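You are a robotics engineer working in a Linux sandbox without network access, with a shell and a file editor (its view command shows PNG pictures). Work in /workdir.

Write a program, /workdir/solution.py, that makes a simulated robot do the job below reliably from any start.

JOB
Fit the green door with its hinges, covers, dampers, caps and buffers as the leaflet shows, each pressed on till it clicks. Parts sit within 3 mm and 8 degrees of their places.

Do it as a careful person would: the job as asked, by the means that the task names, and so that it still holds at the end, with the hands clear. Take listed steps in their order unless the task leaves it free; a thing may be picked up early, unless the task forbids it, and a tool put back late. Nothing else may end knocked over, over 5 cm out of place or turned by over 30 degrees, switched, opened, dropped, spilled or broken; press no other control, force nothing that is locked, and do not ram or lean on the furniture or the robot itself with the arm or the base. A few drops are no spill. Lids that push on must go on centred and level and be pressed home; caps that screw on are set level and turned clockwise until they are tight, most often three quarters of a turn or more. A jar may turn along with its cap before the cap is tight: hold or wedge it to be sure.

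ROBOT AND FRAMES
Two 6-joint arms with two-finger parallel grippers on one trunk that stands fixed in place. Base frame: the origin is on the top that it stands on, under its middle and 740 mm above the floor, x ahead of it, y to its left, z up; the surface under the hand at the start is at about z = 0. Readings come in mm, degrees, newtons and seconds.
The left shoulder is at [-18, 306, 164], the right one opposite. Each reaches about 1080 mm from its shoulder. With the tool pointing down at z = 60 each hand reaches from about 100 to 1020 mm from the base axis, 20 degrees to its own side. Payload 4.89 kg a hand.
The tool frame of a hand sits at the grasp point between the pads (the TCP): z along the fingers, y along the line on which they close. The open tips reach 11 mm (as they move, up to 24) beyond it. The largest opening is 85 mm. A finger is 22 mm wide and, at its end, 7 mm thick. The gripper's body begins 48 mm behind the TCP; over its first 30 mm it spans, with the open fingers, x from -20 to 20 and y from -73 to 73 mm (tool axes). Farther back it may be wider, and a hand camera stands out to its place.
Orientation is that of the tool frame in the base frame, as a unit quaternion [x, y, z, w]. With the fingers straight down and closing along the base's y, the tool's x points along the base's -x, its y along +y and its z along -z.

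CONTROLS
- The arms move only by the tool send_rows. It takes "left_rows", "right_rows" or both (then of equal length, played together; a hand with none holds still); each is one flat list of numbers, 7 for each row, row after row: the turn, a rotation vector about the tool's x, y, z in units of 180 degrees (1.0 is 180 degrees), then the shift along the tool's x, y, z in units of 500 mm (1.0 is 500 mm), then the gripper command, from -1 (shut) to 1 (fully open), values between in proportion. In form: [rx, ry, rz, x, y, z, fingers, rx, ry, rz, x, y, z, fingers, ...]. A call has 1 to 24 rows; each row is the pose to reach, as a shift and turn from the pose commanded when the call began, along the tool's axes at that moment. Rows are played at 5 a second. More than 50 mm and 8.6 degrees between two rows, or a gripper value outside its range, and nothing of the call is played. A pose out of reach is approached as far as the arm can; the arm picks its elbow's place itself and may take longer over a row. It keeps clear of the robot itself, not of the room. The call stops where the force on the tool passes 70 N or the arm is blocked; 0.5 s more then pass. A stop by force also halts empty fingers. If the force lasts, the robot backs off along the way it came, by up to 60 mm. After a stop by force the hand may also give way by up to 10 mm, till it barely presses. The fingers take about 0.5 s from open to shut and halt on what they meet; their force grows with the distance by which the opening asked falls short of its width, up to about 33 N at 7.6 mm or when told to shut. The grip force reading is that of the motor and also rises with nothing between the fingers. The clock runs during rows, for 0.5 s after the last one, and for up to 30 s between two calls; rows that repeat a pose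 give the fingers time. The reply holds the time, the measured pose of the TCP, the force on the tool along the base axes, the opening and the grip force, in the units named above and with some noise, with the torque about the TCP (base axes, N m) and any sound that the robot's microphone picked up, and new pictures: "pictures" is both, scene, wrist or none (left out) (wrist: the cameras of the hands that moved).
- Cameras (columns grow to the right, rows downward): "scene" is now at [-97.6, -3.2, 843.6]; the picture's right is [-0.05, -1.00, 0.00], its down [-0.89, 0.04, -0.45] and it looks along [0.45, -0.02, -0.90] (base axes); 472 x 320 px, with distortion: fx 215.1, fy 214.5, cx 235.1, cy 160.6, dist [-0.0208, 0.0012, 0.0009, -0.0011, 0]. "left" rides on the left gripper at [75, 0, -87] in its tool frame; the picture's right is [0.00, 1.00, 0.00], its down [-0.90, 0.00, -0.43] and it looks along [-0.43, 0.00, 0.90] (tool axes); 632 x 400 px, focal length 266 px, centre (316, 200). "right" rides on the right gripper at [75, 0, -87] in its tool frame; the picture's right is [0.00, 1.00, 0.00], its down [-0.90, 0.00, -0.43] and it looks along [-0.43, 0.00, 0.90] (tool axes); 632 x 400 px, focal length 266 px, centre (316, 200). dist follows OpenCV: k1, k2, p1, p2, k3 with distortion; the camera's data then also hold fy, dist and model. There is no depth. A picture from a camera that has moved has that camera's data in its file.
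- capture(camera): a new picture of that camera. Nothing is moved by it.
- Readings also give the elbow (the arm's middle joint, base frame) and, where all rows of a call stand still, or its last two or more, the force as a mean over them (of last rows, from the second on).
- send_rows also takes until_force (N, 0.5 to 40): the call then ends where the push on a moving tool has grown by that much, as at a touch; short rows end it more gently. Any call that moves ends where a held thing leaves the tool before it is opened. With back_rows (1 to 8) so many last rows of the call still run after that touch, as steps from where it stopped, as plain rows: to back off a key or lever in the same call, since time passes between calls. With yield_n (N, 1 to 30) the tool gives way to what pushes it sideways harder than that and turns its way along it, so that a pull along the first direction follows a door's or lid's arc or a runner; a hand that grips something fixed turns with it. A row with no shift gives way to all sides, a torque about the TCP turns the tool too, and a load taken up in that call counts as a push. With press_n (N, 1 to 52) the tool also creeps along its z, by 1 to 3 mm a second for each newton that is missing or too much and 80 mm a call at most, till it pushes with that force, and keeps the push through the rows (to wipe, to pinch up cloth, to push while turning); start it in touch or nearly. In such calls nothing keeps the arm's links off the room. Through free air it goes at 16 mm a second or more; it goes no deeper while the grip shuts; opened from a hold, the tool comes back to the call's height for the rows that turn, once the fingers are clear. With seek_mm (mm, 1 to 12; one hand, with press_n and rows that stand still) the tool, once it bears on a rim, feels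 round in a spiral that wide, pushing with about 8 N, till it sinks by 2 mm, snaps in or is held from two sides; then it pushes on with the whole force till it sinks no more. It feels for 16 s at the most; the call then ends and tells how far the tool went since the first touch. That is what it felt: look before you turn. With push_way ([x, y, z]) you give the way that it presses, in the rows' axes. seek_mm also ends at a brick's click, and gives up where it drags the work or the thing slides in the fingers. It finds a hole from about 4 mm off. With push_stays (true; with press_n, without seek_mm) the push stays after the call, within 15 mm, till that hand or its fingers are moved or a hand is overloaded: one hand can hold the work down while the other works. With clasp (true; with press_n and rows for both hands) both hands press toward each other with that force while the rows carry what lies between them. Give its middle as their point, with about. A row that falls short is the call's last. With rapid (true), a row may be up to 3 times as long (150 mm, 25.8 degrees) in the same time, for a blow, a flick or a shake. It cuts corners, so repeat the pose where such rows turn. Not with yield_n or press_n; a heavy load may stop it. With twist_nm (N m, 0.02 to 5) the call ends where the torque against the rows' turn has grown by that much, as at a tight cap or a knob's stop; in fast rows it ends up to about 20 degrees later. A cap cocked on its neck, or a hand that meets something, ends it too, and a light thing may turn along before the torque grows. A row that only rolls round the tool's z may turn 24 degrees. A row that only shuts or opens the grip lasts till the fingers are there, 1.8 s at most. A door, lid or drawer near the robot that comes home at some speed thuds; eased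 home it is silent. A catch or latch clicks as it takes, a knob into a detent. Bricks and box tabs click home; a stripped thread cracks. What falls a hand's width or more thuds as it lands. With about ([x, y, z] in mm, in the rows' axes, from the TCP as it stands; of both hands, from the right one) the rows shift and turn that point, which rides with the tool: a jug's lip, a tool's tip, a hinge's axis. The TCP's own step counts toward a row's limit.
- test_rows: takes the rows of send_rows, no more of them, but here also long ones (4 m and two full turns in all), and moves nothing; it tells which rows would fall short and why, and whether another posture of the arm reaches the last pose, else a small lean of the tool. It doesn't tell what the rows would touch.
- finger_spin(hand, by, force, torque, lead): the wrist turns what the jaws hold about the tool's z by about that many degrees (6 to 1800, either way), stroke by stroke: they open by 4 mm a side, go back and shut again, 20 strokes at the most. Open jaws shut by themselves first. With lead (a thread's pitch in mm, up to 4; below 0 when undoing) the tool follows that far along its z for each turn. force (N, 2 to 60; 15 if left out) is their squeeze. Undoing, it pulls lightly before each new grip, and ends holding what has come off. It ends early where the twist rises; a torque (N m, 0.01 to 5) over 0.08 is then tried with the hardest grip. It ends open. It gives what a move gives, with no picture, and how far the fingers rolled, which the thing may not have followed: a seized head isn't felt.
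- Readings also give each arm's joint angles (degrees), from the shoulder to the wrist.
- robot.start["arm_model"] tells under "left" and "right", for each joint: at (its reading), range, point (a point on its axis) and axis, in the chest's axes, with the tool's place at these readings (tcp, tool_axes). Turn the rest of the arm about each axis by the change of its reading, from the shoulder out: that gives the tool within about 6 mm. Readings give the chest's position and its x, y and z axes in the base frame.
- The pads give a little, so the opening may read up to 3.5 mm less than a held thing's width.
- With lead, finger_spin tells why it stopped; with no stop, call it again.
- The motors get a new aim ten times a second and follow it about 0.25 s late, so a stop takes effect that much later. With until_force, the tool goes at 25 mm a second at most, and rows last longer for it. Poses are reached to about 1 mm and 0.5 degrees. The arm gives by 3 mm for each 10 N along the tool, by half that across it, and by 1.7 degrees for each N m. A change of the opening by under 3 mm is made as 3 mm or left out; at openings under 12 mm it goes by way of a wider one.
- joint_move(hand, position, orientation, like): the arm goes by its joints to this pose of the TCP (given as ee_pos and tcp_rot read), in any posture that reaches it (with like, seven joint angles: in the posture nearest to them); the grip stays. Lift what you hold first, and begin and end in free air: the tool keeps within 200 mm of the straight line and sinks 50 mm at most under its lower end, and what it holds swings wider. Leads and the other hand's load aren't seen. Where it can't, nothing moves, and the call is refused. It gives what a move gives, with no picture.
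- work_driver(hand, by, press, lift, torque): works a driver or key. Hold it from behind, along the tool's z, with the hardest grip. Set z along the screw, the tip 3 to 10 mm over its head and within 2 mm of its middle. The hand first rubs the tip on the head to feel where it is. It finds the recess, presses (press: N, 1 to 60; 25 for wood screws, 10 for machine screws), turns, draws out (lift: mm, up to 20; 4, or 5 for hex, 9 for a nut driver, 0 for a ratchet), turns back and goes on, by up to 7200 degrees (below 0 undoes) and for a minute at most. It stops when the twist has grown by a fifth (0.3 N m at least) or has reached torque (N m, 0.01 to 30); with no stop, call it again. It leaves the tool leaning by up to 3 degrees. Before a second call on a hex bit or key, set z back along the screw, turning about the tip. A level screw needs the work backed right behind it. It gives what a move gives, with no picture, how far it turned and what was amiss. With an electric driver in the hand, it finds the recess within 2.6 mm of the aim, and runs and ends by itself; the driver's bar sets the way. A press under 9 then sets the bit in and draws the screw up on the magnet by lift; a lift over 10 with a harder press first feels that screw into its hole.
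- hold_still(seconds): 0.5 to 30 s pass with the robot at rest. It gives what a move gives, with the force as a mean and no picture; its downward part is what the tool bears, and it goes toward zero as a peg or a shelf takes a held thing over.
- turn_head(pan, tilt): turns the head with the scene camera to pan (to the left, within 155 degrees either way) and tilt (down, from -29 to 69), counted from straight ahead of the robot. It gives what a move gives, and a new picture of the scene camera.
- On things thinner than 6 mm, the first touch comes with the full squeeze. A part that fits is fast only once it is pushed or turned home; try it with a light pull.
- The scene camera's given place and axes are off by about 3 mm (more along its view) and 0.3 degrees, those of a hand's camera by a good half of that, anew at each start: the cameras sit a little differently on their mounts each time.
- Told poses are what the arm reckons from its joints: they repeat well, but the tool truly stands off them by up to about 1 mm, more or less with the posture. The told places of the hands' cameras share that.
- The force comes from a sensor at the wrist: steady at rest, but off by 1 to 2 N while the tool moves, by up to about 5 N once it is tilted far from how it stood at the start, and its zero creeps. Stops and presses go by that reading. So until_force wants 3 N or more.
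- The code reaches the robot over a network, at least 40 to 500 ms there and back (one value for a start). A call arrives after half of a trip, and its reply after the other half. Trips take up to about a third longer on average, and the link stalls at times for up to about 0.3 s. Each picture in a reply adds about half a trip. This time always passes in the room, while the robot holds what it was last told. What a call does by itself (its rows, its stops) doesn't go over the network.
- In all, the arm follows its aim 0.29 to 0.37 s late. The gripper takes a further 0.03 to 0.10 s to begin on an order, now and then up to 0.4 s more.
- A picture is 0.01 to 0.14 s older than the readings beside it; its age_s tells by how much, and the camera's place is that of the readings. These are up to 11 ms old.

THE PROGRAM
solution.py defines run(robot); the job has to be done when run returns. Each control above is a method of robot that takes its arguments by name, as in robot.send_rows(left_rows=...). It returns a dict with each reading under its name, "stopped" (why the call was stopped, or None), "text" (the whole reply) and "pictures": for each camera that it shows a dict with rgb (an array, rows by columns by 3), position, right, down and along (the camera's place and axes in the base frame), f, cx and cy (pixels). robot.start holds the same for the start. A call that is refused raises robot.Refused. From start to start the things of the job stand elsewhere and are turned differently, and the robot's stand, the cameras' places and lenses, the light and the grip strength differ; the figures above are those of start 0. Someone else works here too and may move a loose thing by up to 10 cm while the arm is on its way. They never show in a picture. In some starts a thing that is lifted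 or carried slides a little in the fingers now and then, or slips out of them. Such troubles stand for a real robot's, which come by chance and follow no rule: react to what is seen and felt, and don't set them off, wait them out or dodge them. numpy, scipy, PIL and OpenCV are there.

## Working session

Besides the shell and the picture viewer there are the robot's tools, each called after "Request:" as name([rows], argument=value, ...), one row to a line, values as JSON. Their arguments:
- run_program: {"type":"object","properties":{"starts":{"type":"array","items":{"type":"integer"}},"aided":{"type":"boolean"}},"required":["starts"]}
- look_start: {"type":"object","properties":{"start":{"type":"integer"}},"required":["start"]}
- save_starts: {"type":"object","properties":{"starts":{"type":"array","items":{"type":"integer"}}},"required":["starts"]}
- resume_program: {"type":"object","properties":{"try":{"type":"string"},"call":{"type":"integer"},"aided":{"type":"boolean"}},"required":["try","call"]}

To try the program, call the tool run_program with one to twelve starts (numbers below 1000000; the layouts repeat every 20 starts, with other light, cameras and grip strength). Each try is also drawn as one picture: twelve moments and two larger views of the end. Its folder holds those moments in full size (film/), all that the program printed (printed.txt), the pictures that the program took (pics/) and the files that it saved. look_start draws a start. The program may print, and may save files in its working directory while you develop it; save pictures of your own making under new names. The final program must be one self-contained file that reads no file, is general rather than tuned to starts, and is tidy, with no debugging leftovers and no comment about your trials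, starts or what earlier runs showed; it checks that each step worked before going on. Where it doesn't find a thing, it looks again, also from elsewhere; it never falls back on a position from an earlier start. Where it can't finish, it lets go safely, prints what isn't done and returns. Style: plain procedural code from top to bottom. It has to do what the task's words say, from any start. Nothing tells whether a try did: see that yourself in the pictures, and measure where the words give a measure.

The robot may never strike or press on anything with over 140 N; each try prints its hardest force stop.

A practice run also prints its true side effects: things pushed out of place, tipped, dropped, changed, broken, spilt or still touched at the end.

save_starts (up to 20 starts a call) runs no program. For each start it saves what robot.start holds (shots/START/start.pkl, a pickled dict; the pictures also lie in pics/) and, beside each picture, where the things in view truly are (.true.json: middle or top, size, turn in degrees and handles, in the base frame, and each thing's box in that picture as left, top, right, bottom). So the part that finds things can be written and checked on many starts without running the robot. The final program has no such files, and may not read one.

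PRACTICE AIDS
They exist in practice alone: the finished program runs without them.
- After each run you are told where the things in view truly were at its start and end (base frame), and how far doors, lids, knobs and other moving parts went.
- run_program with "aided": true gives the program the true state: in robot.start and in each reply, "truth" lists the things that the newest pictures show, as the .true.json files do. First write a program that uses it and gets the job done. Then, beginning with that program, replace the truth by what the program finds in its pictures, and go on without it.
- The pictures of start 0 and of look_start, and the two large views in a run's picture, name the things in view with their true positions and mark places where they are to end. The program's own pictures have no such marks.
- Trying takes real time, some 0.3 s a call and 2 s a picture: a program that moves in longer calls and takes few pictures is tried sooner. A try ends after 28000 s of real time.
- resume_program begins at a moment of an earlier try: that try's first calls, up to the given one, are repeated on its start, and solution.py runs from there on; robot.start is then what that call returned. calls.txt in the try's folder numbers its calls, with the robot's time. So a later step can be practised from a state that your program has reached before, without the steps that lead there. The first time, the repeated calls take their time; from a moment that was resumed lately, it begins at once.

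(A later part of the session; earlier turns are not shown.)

```bash
cd /workdir && cat src/c_arm.py
```

```text
# ---------------------------------------------------------------- the arms

# The left arm; the right one is its mirror image.
SHOULDER = np.array([60.0, 420, 164])
UPPER_ARM, FOREARM, SIDE_STEP, WRIST, TOOL = 425.0, 392.0, 134.0, 100.0, 242.0
JOINT_LOW = np.array([-100.0, -75, 12, -20, 22, -171])
JOINT_HIGH = np.array([150.0, 105, 160, 265, 158, 171])
MIRROR = np.diag([1.0, -1, 1, 1])
FULL_OPEN = 85.0

# Balls round each link: their middles in the link's frame, and their radii.
LINK_BALLS = [
    [(0, 0, -150, 78), (0, 0, -100, 62), (0, 0, -50, 61), (0, 0, 5, 61)] + [(0, -s, 0, 61) for s in (50, 100, 155)],
    [(0, -138, z, 52) for z in range(50, 400, 45)] + [(0, -s, UPPER_ARM, 58) for s in (7, 55, 105, 150)],
    [(0, -7, z, 42) for z in range(70, 380, 38)] + [(0, -s, FOREARM, 43) for s in (-15, 20, 60, 100)],
    [(x, 0, 0, 43) for x in (-12, 25, 65, 105)],
    [(0, 0, z, 42) for z in (-262, -225, -195, -165, -140, -118)],
]
RADII = np.array([ball[3] for link in LINK_BALLS for ball in link], float)
LINK_OF = np.array([i for i, link in enumerate(LINK_BALLS) for _ in link])


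def tip_reach(opening):
    """How far the fingertips stand beyond the tool's origin."""
    return math.sqrt(57.15 ** 2 - (opening / 2 - 5.35) ** 2) - 32.7


def gripper_boxes(opening):
    half, tip = opening / 2, tip_reach(opening)

    def link(y0, z0, y1, z1, thickness, width):
        length = math.hypot(y1 - y0, z1 - z0)
        return shift(0, y0, z0) @ turn(X, math.degrees(math.atan2(y0 - y1, z1 - z0))) @ box(
            -width / 2, width / 2, -thickness / 2, thickness / 2, -5, length + 5)

    elbow = np.interp(opening, (0, 23, 50, 85), (54, 58, 61, 63)), np.interp(opening, (0, 85), (-62, -85))
    finger = np.array([
        box(-11, 11, half, half + 6.5, tip - 38, tip), box(-10.5, 10.5, half + 6.5, half + 13, tip - 38, tip - 6),
        box(-14, 14, half + 1, half + 31, tip - 52, tip - 38),
        link(half + 25, tip - 47, *elbow, 14, 26), link(half + 7.5, tip - 48, 13, -80, 12, 39)])
    body = [box(-16, 16, -42, 42, -102, -47), box(-36, 36, -36, 36, -156, -102), box(-57, -30, -18, 18, -119, -81),
            box(61, 96, -16, 16, -114, -82), box(36, 66, -8, 8, -126, -102)]
    return np.concatenate([finger, turn(Z, 180) @ finger, body])


def hand_balls(opening, load=None):
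    """Balls round the gripper and the part that it carries, in the tool's frame."""
    half, tip = opening / 2, tip_reach(opening)
    balls = [(0, 0, -75, 36), (78, 0, -98, 26), (48, 0, -114, 16), (-43, 0, -100, 28)]
    for side in (-1, 1):
        balls += [(0, side * 48, -70, 27), (0, side * (half + 17), tip - 48, 24),
                  (0, side * (half + 6), tip - 24, 15), (0, side * (half + 4), tip - 7, 14)]
    if load is not None:
        m = MODELS[load.kind]
        cells = np.floor((m.at - m.middle) / 24 + 0.5)
        for cell in np.unique(cells, axis=0):
            points = m.at[(cells == cell).all(1)]
            middle = (points.min(0) + points.max(0)) / 2
            balls.append((*put(load.in_hand, middle), norm(points - middle, axis=1).max()))
    return np.array(balls)


def link_frames(hand, q):
    q = np.asarray(q, float)
    base = shift(*SHOULDER) @ turn(Z, -q[..., 0])
    upper = base @ turn(Y, q[..., 1])
    fore = upper @ shift(0, 0, UPPER_ARM) @ turn(Y, q[..., 2])
    wrist = fore @ shift(0, -SIDE_STEP, FOREARM) @ turn(Y, -q[..., 3])
    tool = wrist @ shift(WRIST, 0, 0) @ turn(X, q[..., 4] - 90) @ turn(Z, q[..., 5]) @ DOWN @ shift(0, 0, TOOL)
    frames = [base, upper, fore, wrist, tool]
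    return frames if hand == "left" else [MIRROR @ f for f in frames[:4]] + [MIRROR @ tool @ MIRROR]


def solve_arm(hand, T, limits=True):
    """The joint angles for a tool pose, or None."""
    if hand == "right":
        T = MIRROR @ T @ MIRROR
    wrist = T[:3, 3] - TOOL * T[:3, Z] - SHOULDER
    out = math.hypot(wrist[X], wrist[Y])
    if out < SIDE_STEP + (30 if limits else 0):
        return None
    swing = -math.degrees(math.atan2(wrist[Y], wrist[X]) + math.asin(SIDE_STEP / out))
    M = turn(Z, swing) @ T @ DOWN
    pitch = math.atan2(M[0, 2], M[2, 2])
    x = math.sqrt(out ** 2 - SIDE_STEP ** 2) - WRIST * math.cos(pitch)
    z = wrist[Z] + WRIST * math.sin(pitch)
    c = (x * x + z * z - UPPER_ARM ** 2 - FOREARM ** 2) / (2 * UPPER_ARM * FOREARM)
    if abs(c) > 1:
        return None
    elbow = math.acos(c)
    lift = math.atan2(x, z) - math.atan2(FOREARM * math.sin(elbow), UPPER_ARM + FOREARM * c)
    q = np.r_[swing, np.degrees([lift, elbow, lift + elbow - pitch, math.acos(np.clip(M[1, 2], -1, 1)),
                                 math.atan2(M[1, 0], M[1, 1])])]
    if q[0] < JOINT_LOW[0] - 30:
        q[0] += 360
    return q if not limits or ((q > JOINT_LOW) & (q < JOINT_HIGH)).all() else None


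def arm_balls(hand, q, extra):
    """Middles and radii of the balls round an arm and its hand, for one or many postures."""
    frames = link_frames(hand, q)
    local = [np.array(link, float) for link in LINK_BALLS] + [extra]
    middles = [b[:, :3] @ f[..., :3, :3].swapaxes(-1, -2) + f[..., None, :3, 3]
               for b, f in zip(local, frames + frames[-1:])]
    return np.concatenate(middles, -2), np.r_[RADII, extra[:, 3]]


def ball_gap(a, ra, b, rb):
    squares = (a * a).sum(-1)[..., None] + (b * b).sum(-1)[..., None, :] - 2 * a @ b.swapaxes(-1, -2)
    return (np.sqrt(np.maximum(squares, 0)) - ra[:, None] - rb).min((-1, -2))


def arm_gap(hand, q, extra, boxes, other=None, hand_too=True):
    """The least gap of an arm from the boxes, from itself and from the other arm's balls."""
    middles, radii = arm_balls(hand, q, extra)
    link = np.r_[LINK_OF, np.full(len(extra), 5)]
    moving = (link > 0) & ((link < 5) | hand_too)
    gap = (point_gaps(middles[..., moving, :], boxes).min(-1) - radii[moving]).min(-1)
    for near, far in ((link <= 1, link >= 3), (link == 2, link == 5)):
        gap = np.minimum(gap, ball_gap(middles[..., near, :], radii[near], middles[..., far, :], radii[far]))
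    if other is not None:
        gap = np.minimum(gap, ball_gap(middles, radii, *other) - 8)
    return gap


def tool_pose(hand):
    T = shift(*W.reading[hand + "_ee_pos"])
    T[:3, :3] = Rotation.from_quat(W.reading[hand + "_tcp_rot"]).as_matrix()
    return T


def posture(hand):
    q = solve_arm(hand, tool_pose(hand), limits=False)
    read = np.delete(W.reading[hand + "_joint angles"], 2)
    return read if q is None or np.abs(q - read).max() > 5 else q


def opening(hand):
    return W.reading[hand + "_opening"]


def standing_balls(hand):
    return arm_balls(hand, posture(hand), hand_balls(opening(hand), W.load[hand]))


def base_balls(hand):
    """The part of an arm that stays where it is, however the arm moves."""
    middles, radii = arm_balls(hand, np.zeros(6), hand_balls(0))
    return middles[:4], radii[:4]


# ---------------------------------------------------------------- moving

def note(reading):
    W.reading = {**W.reading, "heard": None, **reading}
    W.clicks += str(reading.get("heard")).count("snap") + str(reading.get("heard")).count("click")
    return W.reading


def check_grip(hand):
    """Notice when a part is no longer between the fingers."""
    part = W.load[hand]
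    if part is not None and opening(hand) < min(W.width[hand] - 4, 5):
        part.near, part.in_hand, W.load[hand] = tool_pose(hand)[:3, 3], None, None
        raise Setback(f"the {part.kind} has slipped from the fingers")


def play(hand, poses, **options):
    """Send the poses as rows. Tells why the hand was stopped, if it was."""
    poses = list(poses)
    while poses:
        back, rows = inv(tool_pose(hand)), []
        while poses and len(rows) < 24 * 7:
            step = back @ poses[0]
            vector = rotation_vector(step)
            if rows and norm(vector) > 150:
                break
            rows += [*vector / 180, *step[:3, 3] / 500, W.grip[hand] / FULL_OPEN * 2 - 1]
            poses.pop(0)
        stopped = note(W.robot.send_rows(**{hand + "_rows": [float(v) for v in rows]}, **options))["stopped"]
        check_grip(hand)
        if stopped:
            return stopped
    return None


def line(start, goal, step=30.0):
    distance, degrees = apart(start, goal)
    count = max(1, math.ceil(distance / step), math.ceil(degrees / 7))
    vector, way = rotation_vector(inv(start) @ goal), goal[:3, 3] - start[:3, 3]
    return [shift(*way * k / count) @ start @ spin(vector * k / count) for k in range(1, count + 1)]


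def slide(hand, goal, step=30.0, rest=0, **options):
    """Move the tool in a straight line."""
    return play(hand, line(tool_pose(hand), goal, step) + [goal] * rest, **options)


def settle(hand, goal, tolerance=0.3):
    """Take out what is left of the error at a pose."""
    for _ in range(3):
        distance, degrees = apart(tool_pose(hand), goal)
        if distance < tolerance and degrees < 0.4:
            return
        slide(hand, goal, rest=1)


def set_fingers(hand, width, rows=2):
    W.grip[hand] = min(max(width, 0.0), FULL_OPEN)
    play(hand, [tool_pose(hand)] * rows)


def between(a, b, step=3.0):
    count = max(1, math.ceil(np.abs((b - a) * (1.5, 1.5, 1.3, 1, 1, 0.5)).max() / step))
    return a + np.outer(np.arange(1, count + 1) / count, b - a)


def find_path(hand, start, goal, extra, boxes, other):
    """Postures with free straight ways between them: direct, over the top, or by two random trees."""
    ends = arm_gap(hand, np.array([start, goal]), extra, boxes, other)
    end_tips = link_frames(hand, np.array([start, goal]))[-1][:, :3, 3]

    def free(a, b):
        q = between(a, b)
        from_ends = norm(link_frames(hand, q)[-1][:, None, :3, 3] - end_tips, axis=2)
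        wanted = np.minimum(14, (ends - 2 + 0.12 * from_ends).min(1))
        return (arm_gap(hand, q, extra, boxes, other) > wanted).all()

    def shortened(path):
        short = [path[0]]
        while len(path) > 1:
            k = next((k for k in range(len(path) - 1, 1, -1) if free(path[0], path[k])), 1)
            short.append(path[k])
            path = path[k:]
        return short

    for rise in (0, 30, 70, 130, 200):
        high = [solve_arm(hand, shift(0, 0, rise) @ link_frames(hand, q)[-1]) for q in (start, goal)]
        path = [start, *(q for q in high if rise and q is not None), goal]
        if all(free(a, b) for a, b in zip(path, path[1:])):
            return shortened(path)
    low = np.maximum(np.minimum(start, goal) - (50, 45, 45, 60, 45, 40), JOINT_LOW)
    high = np.minimum(np.maximum(start, goal) + (50, 20, 40, 60, 45, 40), JOINT_HIGH)
    trees = [[[start]], [[goal]]]
    for k in range(1500):
        aim = W.random.uniform(low, high)
        for tree in trees[k % 2], trees[1 - k % 2]:
            branch = min(tree, key=lambda b: norm(b[-1] - aim))
            if tree is trees[k % 2]:
                aim = branch[-1] + (aim - branch[-1]) * min(1, W.random.uniform(8, 45) / norm(aim - branch[-1]))
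            if not free(branch[-1], aim):
                break
            tree.append(branch + [aim])
        else:
            return shortened(trees[0][-1] + trees[1][-1][-2::-1])
    return None


def travel(hand, goal, width=None):
    """Bring an arm to a posture through free air; the other arm makes way unless it holds the door."""
    width = W.grip[hand] if width is None else width
    extra = hand_balls(opening(hand), W.load[hand])
    if W.load[hand] is None:
        extra = np.concatenate([extra, hand_balls(width)[4:]])
    boxes = scene_boxes()
    make_way(OTHER[hand], arm_balls(hand, goal, extra))
    path = find_path(hand, posture(hand), goal, extra, boxes, standing_balls(OTHER[hand]))
    if path is None and W.holder is None:
        alone = find_path(hand, posture(hand), goal, extra, boxes, base_balls(OTHER[hand]))
        if alone is not None:
            way = np.concatenate([between(a, b, 12) for a, b in zip(alone, alone[1:])])
            middles, radii = arm_balls(hand, way, extra)
            make_way(OTHER[hand], (middles.reshape(-1, 3), np.tile(radii, len(way))))
            path = find_path(hand, posture(hand), goal, extra, boxes, standing_balls(OTHER[hand]))
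    if path is None:
        raise Setback(f"the {hand} arm finds no free way")
    W.grip[hand] = width
    follow(hand, path)


def follow(hand, path):
    poses = []
    for a, b in zip(path, path[1:]):
        for step in (8, 6, 4.5, 3.5, 2.5, 1.5, 0.8):
            piece = link_frames(hand, np.vstack([a, between(a, b, step)]))[-1]
            moves = inv(piece[:-1]) @ piece[1:]
            if norm(moves[:, :3, 3], axis=1).max() < 45 and norm(rotation_vector(moves), axis=1).max() < 8:
                break
        poses += list(piece[1:])
    stopped = play(hand, poses)
    if stopped or apart(tool_pose(hand), poses[-1])[0] > 12:
        raise Setback(f"the {hand} arm did not get where it was sent: {stopped}")


RESTS = [np.array([swing, lift, elbow, lift + elbow, 90, 0.0])
         for swing in (-25, -10, 10, 35, 60, 100, 135) for lift, elbow in ((-5, 110), (-25, 120), (-40, 135))]


def make_way(hand, balls, room=30):
    """Put an idle arm to rest where it is clear of these balls."""
    if hand == W.holder or ball_gap(*standing_balls(hand), *balls) > room - 8:
        return
    start, boxes, other = posture(hand), scene_boxes(), standing_balls(OTHER[hand])
    extra = hand_balls(opening(hand), W.load[hand])
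    rests = np.array([np.r_[rest[:5], start[5]] for rest in RESTS]).clip(JOINT_LOW, JOINT_HIGH)
    gaps = ball_gap(*arm_balls(hand, rests, extra), *balls)
    costs = np.abs(rests - start).max(1) + 20 * np.maximum(room - gaps, 0) + 0.4 * np.maximum(150 - gaps, 0)
    usable = (arm_gap(hand, rests, extra, boxes, other) > 14) & (gaps > ball_gap(*standing_balls(hand), *balls) + 3)
    for rest in rests[usable][np.argsort(costs[usable])][:4]:
        path = find_path(hand, start, rest, extra, boxes, other)
        if path is not None:
            return follow(hand, path)
```

```bash
cd /workdir && cat src/d_see.py src/d_tparts.py
```

```text
# ---------------------------------------------------------------- pictures

def make_view(camera, picture):
    """A picture with its camera, and the parts of the robot that may stand in its way."""
    told = shift(*picture["position"])
    u, _, v = np.linalg.svd(np.array([picture["right"], picture["down"], picture["along"]]).T)
    told[:3, :3] = u @ v
    focal = np.array([picture["f"], picture.get("fy", picture["f"])])
    centre = np.array([picture["cx"], picture["cy"]]) - 0.5
    rgb = np.ascontiguousarray(picture["rgb"])
    if picture.get("dist") is not None:
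        lens = np.array([[focal[0], 0, centre[0]], [0, focal[1], centre[1]], [0, 0, 1]])
        rgb = cv2.undistort(rgb, lens, np.array(picture["dist"], float))
    boxes, balls = [HEAD_POST[:3]], []
    for hand in HANDS:
        boxes.append(tool_pose(hand) @ gripper_boxes(opening(hand))[:11 if hand == camera else None])
        middles, radii = standing_balls(hand)
        balls.append(np.c_[middles, radii][:np.sum(LINK_OF < (3 if hand == camera else 5))])
    for hand in HANDS:
        if W.load[hand] is not None:
            boxes.append(tool_pose(hand) @ W.load[hand].in_hand @ MODELS[W.load[hand].kind].boxes)
    return SimpleNamespace(camera=camera, bare=np.concatenate(boxes[:3]), told=told, focal=focal, centre=centre, rgb=rgb,
                           image=cv2.GaussianBlur(rgb.astype(np.float32), (0, 0), 0.6),
                           boxes=np.concatenate(boxes), balls=np.concatenate(balls),
                           tool=tool_pose(camera) if camera in HANDS else None)


def take_view(camera):
    return make_view(camera, note(W.robot.capture(camera=camera))["pictures"][camera])


def camera_pose(view):
    return W.rise @ view.told @ W.mount[view.camera]


def project(view, points):
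    """Pixels of the points, and the points in the camera's frame."""
    C = camera_pose(view)
    local = (points - C[:3, 3]) @ C[:3, :3]
    return local[..., :2] / np.maximum(local[..., 2:], 1) * view.focal + view.centre, local


def in_sight(view, points, boxes=NO_BOXES, border=4):
    pixels, local = project(view, points)
    size = np.array(view.rgb.shape[1::-1])
    seen = (local[:, Z] > 20) & (pixels > border).all(1) & (pixels < size - border).all(1)
    eye = camera_pose(view)[:3, 3]
    seen[seen] = ~behind_boxes(points[seen], eye, np.concatenate([view.boxes, boxes]))
    rays, middles = points[seen] - eye, view.balls[:, :3] - eye
    length = norm(rays, axis=1)[:, None]
    along = rays @ middles.T / length
    nearest = along.clip(0, length)
    seen[seen] = ((middles ** 2).sum(1) - nearest * (2 * along - nearest) > view.balls[:, 3] ** 2).all(1)
    return seen


def sample(image, pixels):
    grid = np.asarray(pixels, np.float32).reshape(len(pixels), -1, 2)
    values = cv2.remap(image, grid, None, cv2.INTER_LINEAR, borderMode=cv2.BORDER_REPLICATE)
    return values.reshape(pixels.shape[:-1] + image.shape[2:])


def tints(image):
    """How much redder than green, and how much greener than blue, each pixel is."""
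    logs = np.log(image + 8)
    return logs[..., 0] - logs[..., 1], logs[..., 1] - logs[..., 2]


def above(value, limit, width):
    return np.clip((value - limit) / width + 0.5, 0, 1)


def wood(image):
    red, yellow = tints(image)
    return above(red, 0.07, 0.05) * above(yellow, 0.27, 0.1)


def green(image):
    red, yellow = tints(image)
    return above(-red, 0.1, 0.05) * above(yellow, 0.1, 0.08)


def ground_grid(frame, half_x, half_y, cell):
    x, y = np.meshgrid(np.arange(-half_x, half_x + 1, cell), np.arange(-half_y, half_y + 1, cell))
    return put(frame, np.dstack([x, y, 0 * x]))


def from_above(view, grid, image=None):
    """What a view shows at the points of a grid, and which of them it sees."""
    sparse = grid[::4, ::4]
    seen = in_sight(view, sparse.reshape(-1, 3)).reshape(sparse.shape[:2]).astype(np.uint8)
    seen = cv2.resize(cv2.erode(seen, np.ones((2, 2))), grid.shape[1::-1], interpolation=cv2.INTER_NEAREST)
    return sample(view.image if image is None else image, project(view, grid)[0]), seen


def find_rectangle(views, evidence, height, size, headings, cell=5):
    """Where a rectangle of that size takes in the most evidence, and what share of it is seen filled."""
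    area = shift(380, 0, height)
    grid = ground_grid(area, 450, 750, cell)
    total, weights = 0, 0.05
    for view in views:
        image, seen = from_above(view, grid)
        weight = seen * (1.0 if view.camera in HANDS else 0.3)
        total, weights = total + weight * evidence(image), weights + weight
    votes = (total / weights).astype(np.float32)
    best = (-np.inf, None)
    for degrees in headings:
        kernel = np.zeros((size[0] // cell + 25,) * 2, np.float32)
        outline = put(turn(Z, degrees), CUBE * (size[0] / 2, size[1] / 2, 0))[:, :2] / cell + len(kernel) // 2
        cv2.fillConvexPoly(kernel, cv2.convexHull(np.round(outline * 16).astype(np.int32)), 1, shift=4)
        scores = cv2.filter2D(votes, -1, kernel / kernel.sum(), borderType=cv2.BORDER_CONSTANT)
        if scores.max() > best[0]:
            best = scores.max(), shift(*grid[scores > scores.max() - 0.002].mean(0)) @ turn(Z, degrees)
    return best[1], best[0]


def rough_board(views):
    """The board, which lies across in front of the robot."""
    pose, share = find_rectangle(views, lambda image: 2 * wood(image) + 1.1 * green(image) - 1,
                                 BOARD_TOP, (800, 300), np.arange(-96, -83, 2))
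    return shift(0, 0, -BOARD_TOP) @ pose if share > 0.04 else None


def rough_door(views):
    """The door, up to half a turn."""
    pose, share = find_rectangle(views, lambda image: 2 * green(image) - 1,
                                 STRIP_TOP + DOOR_THICKNESS, (360, 190), range(0, 180, 2))
    return pose if share > 0.1 else None


# ---------------------------------------------------------------- fitting shapes to pictures

def edges_seen(model, pose, view, boxes=NO_BOXES, quick=False):
    """The model's edge points that a view sees, as (index, point in the model, whether on the outline).

    With `quick`, only every third point is taken, and only the shape itself hides any.
    """
    eye = put(inv(pose), camera_pose(view)[:3, 3])
    rays = eye - model.at
    front1, front2 = (rays * model.n1).sum(1) > 0, (rays * model.n2).sum(1) > 0
    k = np.flatnonzero(np.where(model.style == SMOOTH, front1 != front2, front1 | front2))[::3 if quick else 1]
    out, outline = (model.n1 + model.n2)[k], (front1 != front2)[k]
    seen = np.ones(len(k), bool)
    for s in model.solids if len(model.solids) > 1 else ():
        a, b = (model.at[k] + 0.05 * out) @ s.planes[:, :3].T + s.planes[:, 3], s.planes @ (*eye, 1)
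        cut = a / (a - b + 1e-12)
        seen &= np.where(a > b, cut, 0).max(1) >= np.where(a <= b, cut, 1).min(1).clip(None, 1)
    if quick:
        return k[seen], model.at[k][seen], outline[seen]
    across = np.cross(model.along[k], rays[k])
    across *= np.sign((across * out).sum(1))[:, None]
    points = model.at[k] + model.rounding[k] * (unit(np.where(outline[:, None], across, out)) - out)
    seen[seen] = in_sight(view, put(pose, points[seen] + 0.8 * out[seen]), boxes)
    return k[seen], points[seen], outline[seen]


def edge_lines(model, pose, view, edges):
    """Where the edge points fall in the picture, and the way across the edge there."""
    k, points, _ = edges
    pixels, local = project(view, put(pose, points))
    along = unit(project(view, put(pose, points + 0.1 * model.along[k]))[0] - pixels)
    return pixels, along, along[:, ::-1] * (1, -1), local


def edge_offsets(model, pose, view, edges, reach):
    """How far off each edge is in the picture, how clear it is, and how it moves with its point."""
    pixels, along, across, local = edge_lines(model, pose, view, edges)
    steps = np.arange(-reach - 1.5, reach + 1.6, 0.5)
    lines = pixels[:, None] + steps[:, None] * across[:, None]
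    profile = sum(sample(view.image, lines + side * along[:, None]) for side in (-1, 0, 1)) / 3
    change, level, steps = profile[:, 2:] - profile[:, :-2], profile[:, 1:-1].mean(2), steps[1:-1]
    grey = change.mean(2)
    strength = np.sqrt(grey ** 2 + 3 * ((change - grey[..., None]) ** 2).sum(2))
    strength = np.where(model.style[edges[0], None] == SPOT, np.maximum(grey, 0), strength)
    contrast = strength / (level + 20)
    peaks = (strength[:, 1:-1] >= strength[:, :-2]) & (strength[:, 1:-1] > strength[:, 2:])
    merit = peaks * np.minimum(contrast[:, 1:-1], 0.25) * np.exp(-0.5 * (steps[1:-1] / (0.6 * reach)) ** 2)
    i, j = np.arange(len(pixels)), merit.argmax(1) + 1
    a, b, c = strength[i, j - 1], strength[i, j], strength[i, j + 1]
    offset = steps[j] + 0.5 * np.clip(0.5 * (a - c) / (a - 2 * b + c - 1e-6), -0.5, 0.5)
    clear = np.clip((contrast[i, j] - 0.015) / 0.08, 0, 1) * (merit.max(1) > 0)
    slope = np.c_[across, -(across * local[:, :2]).sum(1) / local[:, Z]] * view.focal[0] / local[:, 2:]
    return offset, clear, slope, local


def nudge(step):
    """The small move for a step of a fit: a shift, and a turn as the way of a point 20 mm out."""
    return shift(*step[:3]) @ spin(np.degrees(step[3:] / 20))


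FINE = (3, 2.5, 2, 1.5, 1.5)
COARSE = (6, 5, 4, 3) + FINE


def fit(model, pose, views, reaches=COARSE, boxes=NO_BOXES, hold=None, calibrate=False):
    """Move a shape till its edges lie on those of the pictures.

    `hold` is (pose, stiffness): springs that draw the shape's six freedoms, along its own axes, to that pose.
    With `calibrate` the hand cameras are shifted on their mounts too. Gives the pose and a score of 0 to 1.
    """
    size, centre = 18 if calibrate else 6, shift(*model.middle)
    for count, reach in enumerate(reaches):
        if count % 3 == 0:
            seen = [(view, edges_seen(model, pose, view, boxes)) for view in views]
            seen = [(view, edges) for view, edges in seen if len(edges[0]) > 8]
        if not seen:
            return pose, 0.0
        slopes, offsets, clears, ranks = [], [], [], []
        for view, edges in seen:
            offset, clear, slope, local = edge_offsets(model, pose, view, edges, reach)
            own = slope @ camera_pose(view)[:3, :3].T @ pose[:3, :3]
            rows = np.zeros((len(offset), size))
            rows[:, :6] = np.c_[own, np.cross(edges[1] - model.middle, own) / 20]
            if calibrate:
                first = 6 + 6 * HANDS.index(view.camera)
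                rows[:, first:first + 6] = -np.c_[slope, np.cross(local, slope) / 20]
            slopes.append(rows)
            offsets.append(offset)
            clears.append(clear)
            ranks.append(np.where(edges[2], 1, np.array([0.5, 0.5, 2, 1])[model.style[edges[0]].astype(int)]))
        slope, offset, clear, rank = (np.concatenate(a) for a in (slopes, offsets, clears, ranks))
        springs, slack = np.zeros(size), np.zeros(size)
        if hold is not None:
            away = inv(pose @ centre) @ hold[0] @ centre
            springs[:6], slack[:6] = hold[1], np.r_[away[:3, 3], 20 * np.radians(rotation_vector(away))]
        for first, hand in zip(range(6, size, 6), HANDS):
            springs[first:first + 6] = 0.3, 0.3, 0.3, 150, 150, 150
            slack[first:first + 6] = -np.r_[W.mount[hand][:3, 3], 20 * np.radians(rotation_vector(W.mount[hand]))]
        step = np.zeros(size)
        for _ in range(4):
            weight = clear * rank / (1 + ((offset - slope @ step) / (0.25 * reach)) ** 2)
            step = np.linalg.solve((slope.T * weight) @ slope + np.diag(springs + 0.3),
                                   slope.T @ (weight * offset) + springs * slack)
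        pose = pose @ centre @ nudge(step[:6]) @ inv(centre)
        for first, hand in zip(range(6, size, 6), HANDS):
            W.mount[hand] = W.mount[hand] @ nudge(step[first:first + 6])
    match = clear * np.exp(-0.5 * ((offset - slope @ step) / 0.7) ** 2)
    return pose, float((rank * match).sum() / (rank.sum() + 10))
# ---------------------------------------------------------------- finding the parts

KINDS = ("hinge", "cover", "damper", "cap", "buffer")
TILTS = [turn(X, 0), turn(X, 20), turn(X, -20), turn(Y, 20), turn(Y, -20)]

# For each kind: the point that stands out in a picture, how far the true one may be from it,
# the headings to try, and the ways in which it may lie, the usual ones first.
SEARCH = {
    "hinge": ((45, 0, 20), (33, 9, 9), range(0, 360, 9),
              [turn(Y, a) @ turn(X, b) for a in (0, 16, 30) for b in (-36, -18, 0, 18, 36)],
              [turn(Y, a) @ turn(X, b) for a in (0, 18) for b in (-100, -65, 65, 100, 160, 180, 200)]),
    "cover": ((0, 0, 3), (6, 24, 6), range(0, 180, 10), TILTS, [turn(X, 180), turn(Y, 90), turn(Y, 45)]),
    "damper": ((0, 0, 3), (6, 6, 9), range(0, 360, 15),
               TILTS + [turn(X, 90), turn(X, -90), turn(Y, 90)], [turn(X, 180)]),
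    "cap": ((0, 0, 3), (9, 9, 9), range(0, 360, 15), TILTS, [turn(X, 180), turn(X, 90), turn(Y, 90)]),
    "buffer": ((0, 0, 3), (6, 6, 6), range(0, 360, 20), [turn(Y, 93), turn(Y, 60)], [turn(X, 180), turn(X, 0)]),
}


def neutral(image):
    red, yellow = tints(image)
    return above(0.13, np.abs(red - 0.02), 0.06) * above(0.3, np.abs(yellow), 0.1)


def colour_map(kind, image, scale):
    """How much each pixel looks like a part of that kind, in a picture of `scale` pixels to the mm."""
    def around(operation, channel, size):
        size = 2 * round(size * scale / 2) + 1
        return cv2.morphologyEx(channel, operation, np.ones((size, size), np.uint8))

    red, yellow = tints(image)
    if kind == "damper":
        return above(-red, 0.15, 0.1) * above(-yellow, 0.12, 0.1)
    if kind == "buffer":
        return above(red, 0.45, 0.14)
    if kind == "cover":
        ratio = (image[..., 0] + 5) / (around(cv2.MORPH_CLOSE, image[..., 0], 40) + 5)
        return neutral(image) * above(0.7, ratio, 0.25)
    if kind == "cap":
        size = 2 * round(28 * scale) + 1
        lines = (np.ones((1, size)), np.ones((size, 1)), np.eye(size * 3 // 4 | 1), np.eye(size * 3 // 4 | 1)[::-1])
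        ground = np.max([cv2.morphologyEx(image[..., 2], cv2.MORPH_OPEN, k.astype(np.uint8)) for k in lines], 0)
        ratio = (image[..., 2] + 5) / (ground + 5)
        return neutral(image) * above(ratio, 1.25, 0.3)
    filled = around(cv2.MORPH_CLOSE, image, 11)
    return neutral(filled) * neutral(image) * above(0.7, (image[..., 1] + 5) / (filled[..., 1] + 5), 0.3)


def find_seeds(kind, views, frame, half_x, half_y, count):
    """The points in an area where the views agree best on the colour of that kind."""
    maps = []
    for view in views:
        scale = view.focal[0] / max(camera_pose(view)[Z, 3], 120)
        blur = {"hinge": 6, "cover": 6, "buffer": 2.5}.get(kind, 4.5) * scale
        maps.append(cv2.GaussianBlur(colour_map(kind, view.image, scale).astype(np.float32), (0, 0), blur))
    grids = np.array([ground_grid(shift(0, 0, z) @ frame, half_x, half_y, 3) for z in range(6, 62, 9)])
    votes, seen_from = [], [None] * len(views)
    for grid in grids[np.argsort(np.abs(grids[:, 0, 0, Z] - 25))]:
        total, weights = 0, 0.1
        for k, (view, image) in enumerate(zip(views, maps)):
            if seen_from[k] is None:
                rays = unit(camera_pose(view)[:3, 3] - grid)
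                seen_from[k] = from_above(view, grid, image)[1] * rays[..., Z] ** 4
            if seen_from[k].any():
                total, weights = total + seen_from[k] * sample(image, project(view, grid)[0]), weights + seen_from[k]
        votes.append(total / weights * np.ones(grid.shape[:2]))
    points = grids[np.argsort(np.abs(grids[:, 0, 0, Z] - 25))].reshape(-1, 3)
    votes = np.ravel(votes)
    points, votes = points[votes > 0.04], votes[votes > 0.04]
    votes[point_gaps(points, np.concatenate([W.board @ SURROUNDINGS[1:], HEAD_POST[:2]])).min(1) < 12] = 0
    votes[norm(np.abs(points[:, :2]) - SHOULDER[:2], axis=1) < 95] = 0
    if kind == "cover":
        votes[point_gaps(points * (1, 1, 0) + 12 * UP, W.board @ MODELS["board"].boxes[1:3]).min(1) < 12] = 0
    seeds = []
    while len(seeds) < count and votes.max(initial=0) > 0:
        seeds.append(points[votes.argmax()])
        votes[norm(points[:, :2] - seeds[-1][:2], axis=1) < 26] = 0
    return seeds


def best_views(views, point, count):
    """The nearest views that see a point, from sides that differ."""
    def cost(view):
        ray = camera_pose(view)[:3, 3] - point
        return norm(ray) * (1.6 - 0.6 * unit(ray)[Z]) + sum(
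            max(0, 20 - angle(ray, camera_pose(other)[:3, 3] - point)) * 6 for other in chosen)

    left, chosen = [view for view in views if in_sight(view, point[None], border=12)[0]], []
    while left and len(chosen) < count:
        chosen.append(left.pop(int(np.argmin([cost(view) for view in left]))))
    return chosen


def cut_out(view, point, radius, scale):
    """The part of a view round a point, at `scale` pixels to the mm."""
    pixel, local = project(view, point)
    zoom, size = scale * local[Z] / view.focal[0], round(2 * radius * scale * 1.3)
    image = cv2.GaussianBlur(view.image, (0, 0), 0.4 / zoom) if zoom < 0.8 else view.image
    warp = np.c_[np.eye(2) * zoom, size / 2 - zoom * pixel]
    return SimpleNamespace(**{**vars(view), "focal": view.focal * zoom, "centre": warp @ (*view.centre, 1),
                              "image": cv2.warpAffine(image, warp, (size, size), borderMode=cv2.BORDER_REPLICATE)})


def edge_maps(image):
    """For eight ways across an edge, how clear such an edge is at or next to each pixel."""
    dx, dy = (cv2.Sobel(image, cv2.CV_32F, *order, scale=1 / 8) for order in ((1, 0), (0, 1)))
    level, maps = image.mean(2) + 20, []
    for a in np.arange(8) * np.pi / 8:
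        across, along = (norm(c * dx + s * dy, axis=2) for c, s in ((np.cos(a), np.sin(a)), (-np.sin(a), np.cos(a))))
        clear = np.clip((across - 0.8 * along) / level / 0.14, 0, 1).astype(np.float32)
        maps.append(cv2.GaussianBlur(cv2.dilate(clear, np.ones((3, 3))), (0, 0), 0.8))
    return np.array(maps)


def body_map(kind, patch):
    return cv2.dilate(colour_map(kind, patch.image, 0.8).astype(np.float32), np.ones((3, 3)))


def body_points(kind):
    """Points of a part that show its colour; of a hinge, its dark marks."""
    if kind == "hinge":
        return np.array([dot[:3] for dot in HINGE_DOTS] + [(29, 0, 22), (39, 0, 22)], float)
    return put(MODELS[kind].boxes[0], CUBE * 0.6)


def colour_share(kind, pose, views, boxes=NO_BOXES):
    shares = []
    for view in views:
        patch = cut_out(view, put(pose, MODELS[kind].middle), MODELS[kind].radius + 35, 0.8)
        points = put(pose, body_points(kind))
        points = points[in_sight(view, points, boxes)]
        if len(points):
            shares += list(sample(body_map(kind, patch), project(patch, points)[0]))
    return float(np.mean(shares)) if shares else 0.0


def rough_poses(kind, seed, views, attitudes, count):
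    """The poses round a seed point that match the edges and the colours best."""
    model, (anchor, spread, headings, *_) = MODELS[kind], SEARCH[kind]
    moves = np.array(list(itertools.product(*(np.arange(-s, s + 1.0, 3) for s in spread))))
    poses = [shift(*seed) @ turn(Z, a) @ attitude @ shift(*-np.array(anchor)) for attitude in attitudes for a in headings]
    scores = np.zeros((len(poses), len(moves)))
    for view in views:
        patch = cut_out(view, seed, 1.4 * model.radius + 35, 0.8)
        maps = np.concatenate([edge_maps(patch.image), body_map(kind, patch)[None]])
        size, origin = maps.shape[1], project(patch, seed)[0]
        for k, pose in enumerate(poses):
            edges = edges_seen(model, pose, view, quick=True)
            if len(edges[0]) < 5:
                continue
            pixels, _, across, _ = edge_lines(model, pose, patch, edges)
            body = project(patch, put(pose, body_points(kind)))[0]
            layers = np.r_[np.round(np.arctan2(across[:, 1], across[:, 0]) * 8 / np.pi) % 8, np.full(len(body), 8)]
            weights = np.where(edges[2], 1, 0.5) + 1.5 * (model.style[edges[0]] == SPOT)
            weights = np.r_[weights / weights.sum(), np.full(len(body), 0.4 / len(body))]
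            index = (layers * size ** 2 + np.concatenate([pixels, body]).round() @ (1, size)).astype(int)
            steps = ((project(patch, seed + moves @ pose[:3, :3].T)[0] - origin).round() @ (1, size)).astype(int)
            scores[k] += maps.take(steps[:, None] + index, mode="clip") @ weights
    found = []
    for k in np.argsort(-scores.max(1)):
        pose = poses[k] @ shift(*moves[scores[k].argmax()])
        if all(differs(kind, pose, other) > 9 for other in found):
            found.append(pose)
        if len(found) == count:
            break
    return found


def twins(kind):
    """The turns that leave a part looking and fitting the same."""
    return [turn(Z, a) for a in range(0, 360, {"cover": 180, "cap": 180, "buffer": 15}.get(kind, 360))]


def differs(kind, A, B):
    """The farthest that a corner of a part's shape lies apart at two poses."""
    points = MODELS[kind].points
    return min(norm(put(A @ twin, points) - put(B, points), axis=1).max() for twin in twins(kind))


def ground_boxes():
    return np.concatenate([W.board @ SURROUNDINGS[:1], W.board @ BOARD_BOXES, W.door @ MODELS["door"].boxes])


def blinds(part=None):
    """What may hide a part or bear it, apart from the robot, the table and the board."""
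    return np.concatenate([ground_boxes()[2:], part_boxes(p for p in W.parts if p is not part)])


def merit(kind, pose, score, views, part=None):
    """How far a fit is to be believed: by its edges, its colour, and by how it rests on the ground."""
    holes = [W.board @ bore for bore in JIG_BORES] + [W.door @ hole for hole in CUPS + BUFFER_HOLES]
    gap = point_gaps(put(pose, MODELS[kind].at), np.concatenate([ground_boxes()[:2], blinds(part)])).min()
    if any(norm((inv(hole) @ pose)[:3, 3]) < 12 for hole in holes):
        gap = max(gap, 0)
    return (score * (0.35 + 0.65 * min(1, 1.3 * colour_share(kind, pose, views)))
            * np.interp(gap, (-12, -3, 4, 25), (0.5, 1, 1, 0.5)))


def locate(kind, seed, views, part=None):
    """The best pose for a part of that kind near a point, and its merit."""
    views, best = best_views(views, seed, 4), (None, 0.0)
    for attitudes, favour in zip(SEARCH[kind][3:], (1, 0.92)):
        for pose in rough_poses(kind, seed, views[:3], attitudes, 5) if views else ():
            pose, score = fit(MODELS[kind], pose, views, (4, 4, 3, 3, 2, 2, 1.5, 1.5), blinds(part))
            value = merit(kind, pose, score, views, part) * favour
            if value > best[1]:
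                best = pose, value
    return best
```

```bash
cd /workdir && cat src/e_look.py
```

```text
# ---------------------------------------------------------------- looking round

def view_pose(hand, target, distance, yaw, pitch=0.0, roll=0.0):
    """The tool pose that shows the target from that far, clear of the fingers; from above if it doesn't lean."""
    spot = put(W.camera[hand], distance * unit(np.array([0, -0.2, 1])))
    return shift(*target) @ turn(Z, yaw) @ turn(Y, pitch + 14) @ turn(X, roll) @ DOWN @ shift(*-spot)


LEANS = ((-14, 0), (-35, 0), (10, 0), (28, 0), (-14, 25), (-14, -25))


def look_at(hand, target, distance, earlier=(), spread=30, twist=0, leans=LEANS):
    """Take a picture of a place, if it can be `spread` degrees aside and `twist` round from the earlier views."""
    start, extra, boxes = posture(hand), hand_balls(opening(hand), W.load[hand]), scene_boxes()
    other = standing_balls(OTHER[hand]) if W.holder == OTHER[hand] else base_balls(OTHER[hand])
    sides = [camera_pose(view)[:3, 3] - target for view in earlier]
    choices = []
    for yaw, lean, farther in itertools.product(range(0, 360, 20), leans, (1, 1.3)):
        pose = view_pose(hand, target, distance * farther, yaw, *lean)
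        q = solve_arm(hand, pose)
        if q is not None:
            eye = put(pose, W.camera[hand][:3, 3])
            likeness = sum(max(0, spread - angle(side, eye - target)) for side in sides)
            likeness += sum(max(0, twist - angle(view.tool[:3, X], pose[:3, X])) for view in earlier) / 2
            cost = np.abs((q - start) * (1.5, 1, 1, 1, 1, 0.6)).max() + 8 * likeness + 300 * (farther - 1)
            choices.append((cost + 1.5 * norm(np.subtract(lean, leans[0])), q, eye))
    for _, q, eye in sorted(choices, key=lambda choice: choice[0]):
        hidden = behind_boxes(np.array([target + 14 * UP]), eye, boxes[norm(boxes[:, :3, :3], axis=(1, 2)) > 60])[0]
        if not hidden and arm_gap(hand, q, extra, boxes, other) > 14:
            travel(hand, q)
            return take_view(hand)
    raise NoView(f"the {hand} hand can't get a view of {np.round(target)}")


def near_hand(point):
    return "left" if point[Y] > W.board[Y, 3] else "right"


def lookers(point):
    """The hands whose cameras may be sent to a point, the nearer one first."""
    return [hand for hand in (near_hand(point), OTHER[near_hand(point)]) if W.load[hand] is None]


def look_round(hands, target, distance, count, spread=35):
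    """Pictures of a place from several sides, by the first of the hands that can take them."""
    views = []
    for hand in hands:
        with contextlib.suppress(NoView):
            while len(views) < count:
                views.append(look_at(hand, target, distance, views, spread))
    if not views:
        raise NoView(f"neither hand can get a view of {np.round(target)}")
    return views


def glance(hand, pose):
    """A picture from higher up and aside, with the hand turned as it is at that pose."""
    extra, boxes = hand_balls(opening(hand), W.load[hand]), scene_boxes()
    for x, y, up in (-60, 0, 70), (-35, 0, 60), (0, 45, 50), (0, -45, 50), (0, 0, 60):
        q = solve_arm(hand, shift(0, 0, up) @ pose @ shift(x, y, 0))
        if q is not None and arm_gap(hand, q, extra, boxes, standing_balls(OTHER[hand])) > 12:
            travel(hand, q)
            break
    return take_view(hand)


def survey(spots, distance=320):
    """Look down at these places, given in the board's axes."""
    views = []
    for x, y in spots:
        target = put(W.board, (x, y, JIG_TOP))
        with contextlib.suppress(NoView):
            views.append(look_at(lookers(target)[0], target, distance, leans=((5, 0), (-14, 0), (20, 0))))
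    return views


SURVEY = [(side * x, y) for side in (-1, 1)
          for x, y in ((20, 0), (210, 100), (400, 100), (400, -110), (210, -110), (300, 0))]


def door_bearing():
    """The points of the door's underside, in its own x and y, that rest on the board."""
    under = ground_grid(np.eye(4), 180, 95, 5).reshape(-1, 3)
    heights, on_board = np.zeros(len(under)), put(inv(W.board) @ W.door, under)
    for low, high in ((c.min(0), c.max(0)) for c in corners(MODELS["board"].boxes)):
        inside = ((on_board > low) & (on_board < high))[:, :2].all(1)
        heights[inside] = np.maximum(heights[inside], high[Z])
    plane = under + UP
    lowest = linprog((0, 0, 1), -plane, -heights, bounds=(None, None)).x
    return under[plane @ lowest - heights < 0.25, :2]


def set_door(pose):
    W.door = pose
    for part in W.parts:
        if part.seat is not None:
            part.pose = pose @ part.seat


BOARD_SHADOW = 0.6                      # the shadow at its foot makes the board seem that much lower
FLAT = (0, 0, 0, 1e7, 1e7, 0)           # springs that keep a thing's tilt
LEVEL = (0, 0, 1e5, 1e7, 1e7, 0)        # and its height too


def find_board(views):
    rough = rough_board(views)
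    level = shift(*W.board[:2, 3], 0) @ turn(Z, heading(W.board))
    door = NO_BOXES if W.door is None else W.door @ MODELS["door"].boxes
    fits = [fit(MODELS["board"], start, views, (9, 7) + COARSE, door, (start, LEVEL))
            for start in (level, rough) if start is not None]
    W.board = max(fits, key=lambda found: found[1])[0]


def find_door(views):
    """Find the door anew in views from high up; tells whether it was found."""
    rough = rough_door(views)
    if rough is None:
        return False
    whole = assembly()
    fits = [fit(whole, rough @ turn(Z, a), views, (12, 9) + COARSE) for a in (0, 180)]
    pose, score = max(fits, key=lambda found: found[1])
    if score > 0.3:
        set_door(pose)
    return score > 0.3


def calibrate(views):
    """Learn from near views of the door how the hands' cameras truly sit."""
    for hand in HANDS[::-1]:
        cup = min((put(W.door, cup[:3, 3]) for cup in CUPS), key=lambda p: norm(p - W.shoulder[hand]))
        near = []
        for distance in 140, 140, 140, 200:
            near.append(look_at(hand, cup, distance, near, 40, 60))
        views = views + near
    door, score = fit(MODELS["door"], W.door, views, COARSE + COARSE, calibrate=True)
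    board, _ = fit(MODELS["board"], W.board, views, COARSE, door @ MODELS["door"].boxes, (W.board, FLAT))
    W.board = shift(0, 0, -board[Z, 3]) @ board
    W.rise = shift(0, 0, -board[Z, 3] - BOARD_SHADOW)
    set_door(W.rise @ door)
    return score


def track_door(views, seat=None):
    """Take the door's place from near views of it; it keeps its height and tilt unless it has plainly rocked."""
    whole, loose = assembly(), part_boxes(p for p in W.parts if p.seat is None)
    pose, score = fit(whole, W.door, views, (12, 9) + COARSE, loose, (W.door, LEVEL))
    rocked, better = fit(whole, pose, views, (9,) + COARSE, loose, (pose, (0, 0, 3, 30, 30, 0)))
    if better > score + (0.03 if len(views) > 1 else 0.1) and angle(rocked[:3, Z], pose[:3, Z]) > 0.5:
        pose, score = rocked, better
    if seat is not None:
        keep = np.add(LEVEL, (1, 1, 0, 0, 0, 300))
        pose, near = fit(assembly(seat[:3, 3], 75), pose, views, FINE, loose, (pose, keep))
        score = min(score, near + 0.1)
    if score < 0.4:
        W.door_known = False
        raise Setback("the door is not where it was")
    set_door(pose)
    return score


def search_door():
    """Look for the door from high up, then take its place from near by."""
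    views = survey([(-60, 0), (60, 0), (0, -110)], 340)
    if not find_door(views):
        views += survey(SURVEY)
        find_board(views)
        if not find_door(views):
            raise Setback("the door can't be found")
    for cup in CUPS:
        target = put(W.door, cup[:3, 3])
        views += look_round(lookers(target), target, 170, 2, 45)
    set_door(fit(assembly(), W.door, views, COARSE, part_boxes(p for p in W.parts if p.seat is None))[0])
    W.door_known = True


def refit(part, views):
    """The pose of a part that fits the views best, starting from where it is thought to be, and its merit."""
    pose, score = fit(MODELS[part.kind], part.pose, views, (8, 6) + COARSE, blinds(part))
    return pose, merit(part.kind, pose, score, views, part)


def inspect(part, hands=None):
    """Look closely at a loose part from two sides and take its pose from that; tells the views."""
    target = middle_of(part)
    views = look_round(hands or lookers(target), target, 110 + MODELS[part.kind].radius, 2)
    found = [refit(part, views)]
    anchor = put(found[0][0] if found[0][1] > 0.3 else part.pose, SEARCH[part.kind][0])
    if found[0][1] < 0.5 or part.kind != "hinge":
        found.append(locate(part.kind, anchor, views, part))
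    pose, value = max(found, key=lambda f: f[1])
    others = part_boxes(p for p in W.parts if p is not part)
    if value < 0.38 or box_gap(pose @ MODELS[part.kind].boxes, others) < -5:
        part.pose, part.near = None, target
        part.misses.append(target)
        raise Setback(f"a {part.kind} is not where it was thought to be")
    if part.kind == "buffer":
        pose = min((pose @ turn(Z, a) for a in range(180)), key=lambda T: abs(T[Z, Y]))
    part.pose, part.misses = pose, []
    return views


def check_hand(hand, view):
    """See how the part sits between the fingers now; it counts as slid only if that fits plainly better."""
    check_grip(hand)
    part, tool = W.load[hand], view.tool
    model, alone = MODELS[part.kind], SimpleNamespace(**{**vars(view), "boxes": view.bare})
    closing = np.abs(part.in_hand[Y, :3]).round()
    guess, flat = tool @ part.in_hand, np.r_[0, 0, 0, 3000 * (1 - closing)]
    pose, score = fit(model, guess, [alone], FINE, hold=(guess, flat + np.r_[30 * (1 - closing), 60, 60, 60]))
    starts = [tool @ shift(x, 0, z) @ turn(Y, a) @ part.in_hand
              for x, z in ((0, 0), (-4, 0), (4, 0), (0, 4), (0, 8), (0, -4)) for a in (-10, 0, 10)]
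    slid, better = max((fit(model, start, [alone], COARSE, hold=(start, flat + 1)) for start in starts),
                       key=lambda found: found[1])
    if better > 1.15 * score + 0.03:
        pose, score = slid, better
    part.in_hand = inv(tool) @ pose
    return score


def new_part(kind):
    return SimpleNamespace(kind=kind, pose=None, in_hand=None, seat=None, lying=None, near=None, misses=[],
                           presses=0, setbacks=0)


def middle_of(part):
    return put(part.pose, MODELS[part.kind].middle)


def spot_parts(kind, views, frame, half_x, half_y, count):
    """The likeliest poses of parts of that kind in an area, apart from those that are known."""
    boxes, found, sure = MODELS[kind].boxes, [], []
    misses = [point for part in W.parts if part.kind == kind for point in part.misses]
    for seed in find_seeds(kind, views, frame, half_x, half_y, 4 + 3 * count):
        taken = np.concatenate([part_boxes(W.parts)] + [pose @ boxes for pose in sure])
        if len(sure) < count and point_gaps(seed, taken).min(initial=99) > 6:
            pose, value = locate(kind, seed, views)
            if value > 0.28 and box_gap(pose @ boxes, taken) > -5:
                value *= 0.7 ** sum(norm(put(pose, MODELS[kind].middle) - point) < 15 for point in misses)
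                found.append((pose, value))
                if value > 0.5:
                    sure.append(pose)
    poses = []
    for pose, value in sorted(found, key=lambda f: -f[1]):
        if value > 0.28 and all(box_gap(pose @ boxes, other @ boxes) > -3 for other in poses):
            poses.append(pose)
    return poses[:count]


def find_parts(views):
    """Give a place to each part that has none, as far as these views show one."""
    for kind in "damper", "hinge", "cover", "cap", "buffer":
        lost = [p for p in W.parts if p.kind == kind and p.pose is None and p.in_hand is None]
        if lost:
            for part, pose in zip(lost, spot_parts(kind, views, W.board @ shift(0, -40, 0), 540, 290, len(lost))):
                part.pose = pose


def search_part(part):
    """Look for a part round where it was last, then all over, then all over from other places."""
    if part.near is not None and len(part.misses) < 3:
        target = np.r_[part.near[:2], JIG_TOP]
        with contextlib.suppress(NoView):
            views = look_round(lookers(target), target, 260, 4)
            part.pose = next(iter(spot_parts(part.kind, views, shift(*target[:2], 0), 180, 180, 1)), None)
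    if part.pose is None:
        find_parts(survey(SURVEY))
    if part.pose is None:
        spots = [(side * x, y) for side in (-1, 1) for y, row in ((-250, (450, 280, 90)), (-60, (90, 280, 470)),
                                                                  (150, (470, 280, 90))) for x in row]
        find_parts(survey(spots + W.random.uniform(-35, 35, (len(spots), 2)), 250))
    if part.pose is None:
        part.setbacks += 3
        raise Setback(f"a {part.kind} can't be found")
```

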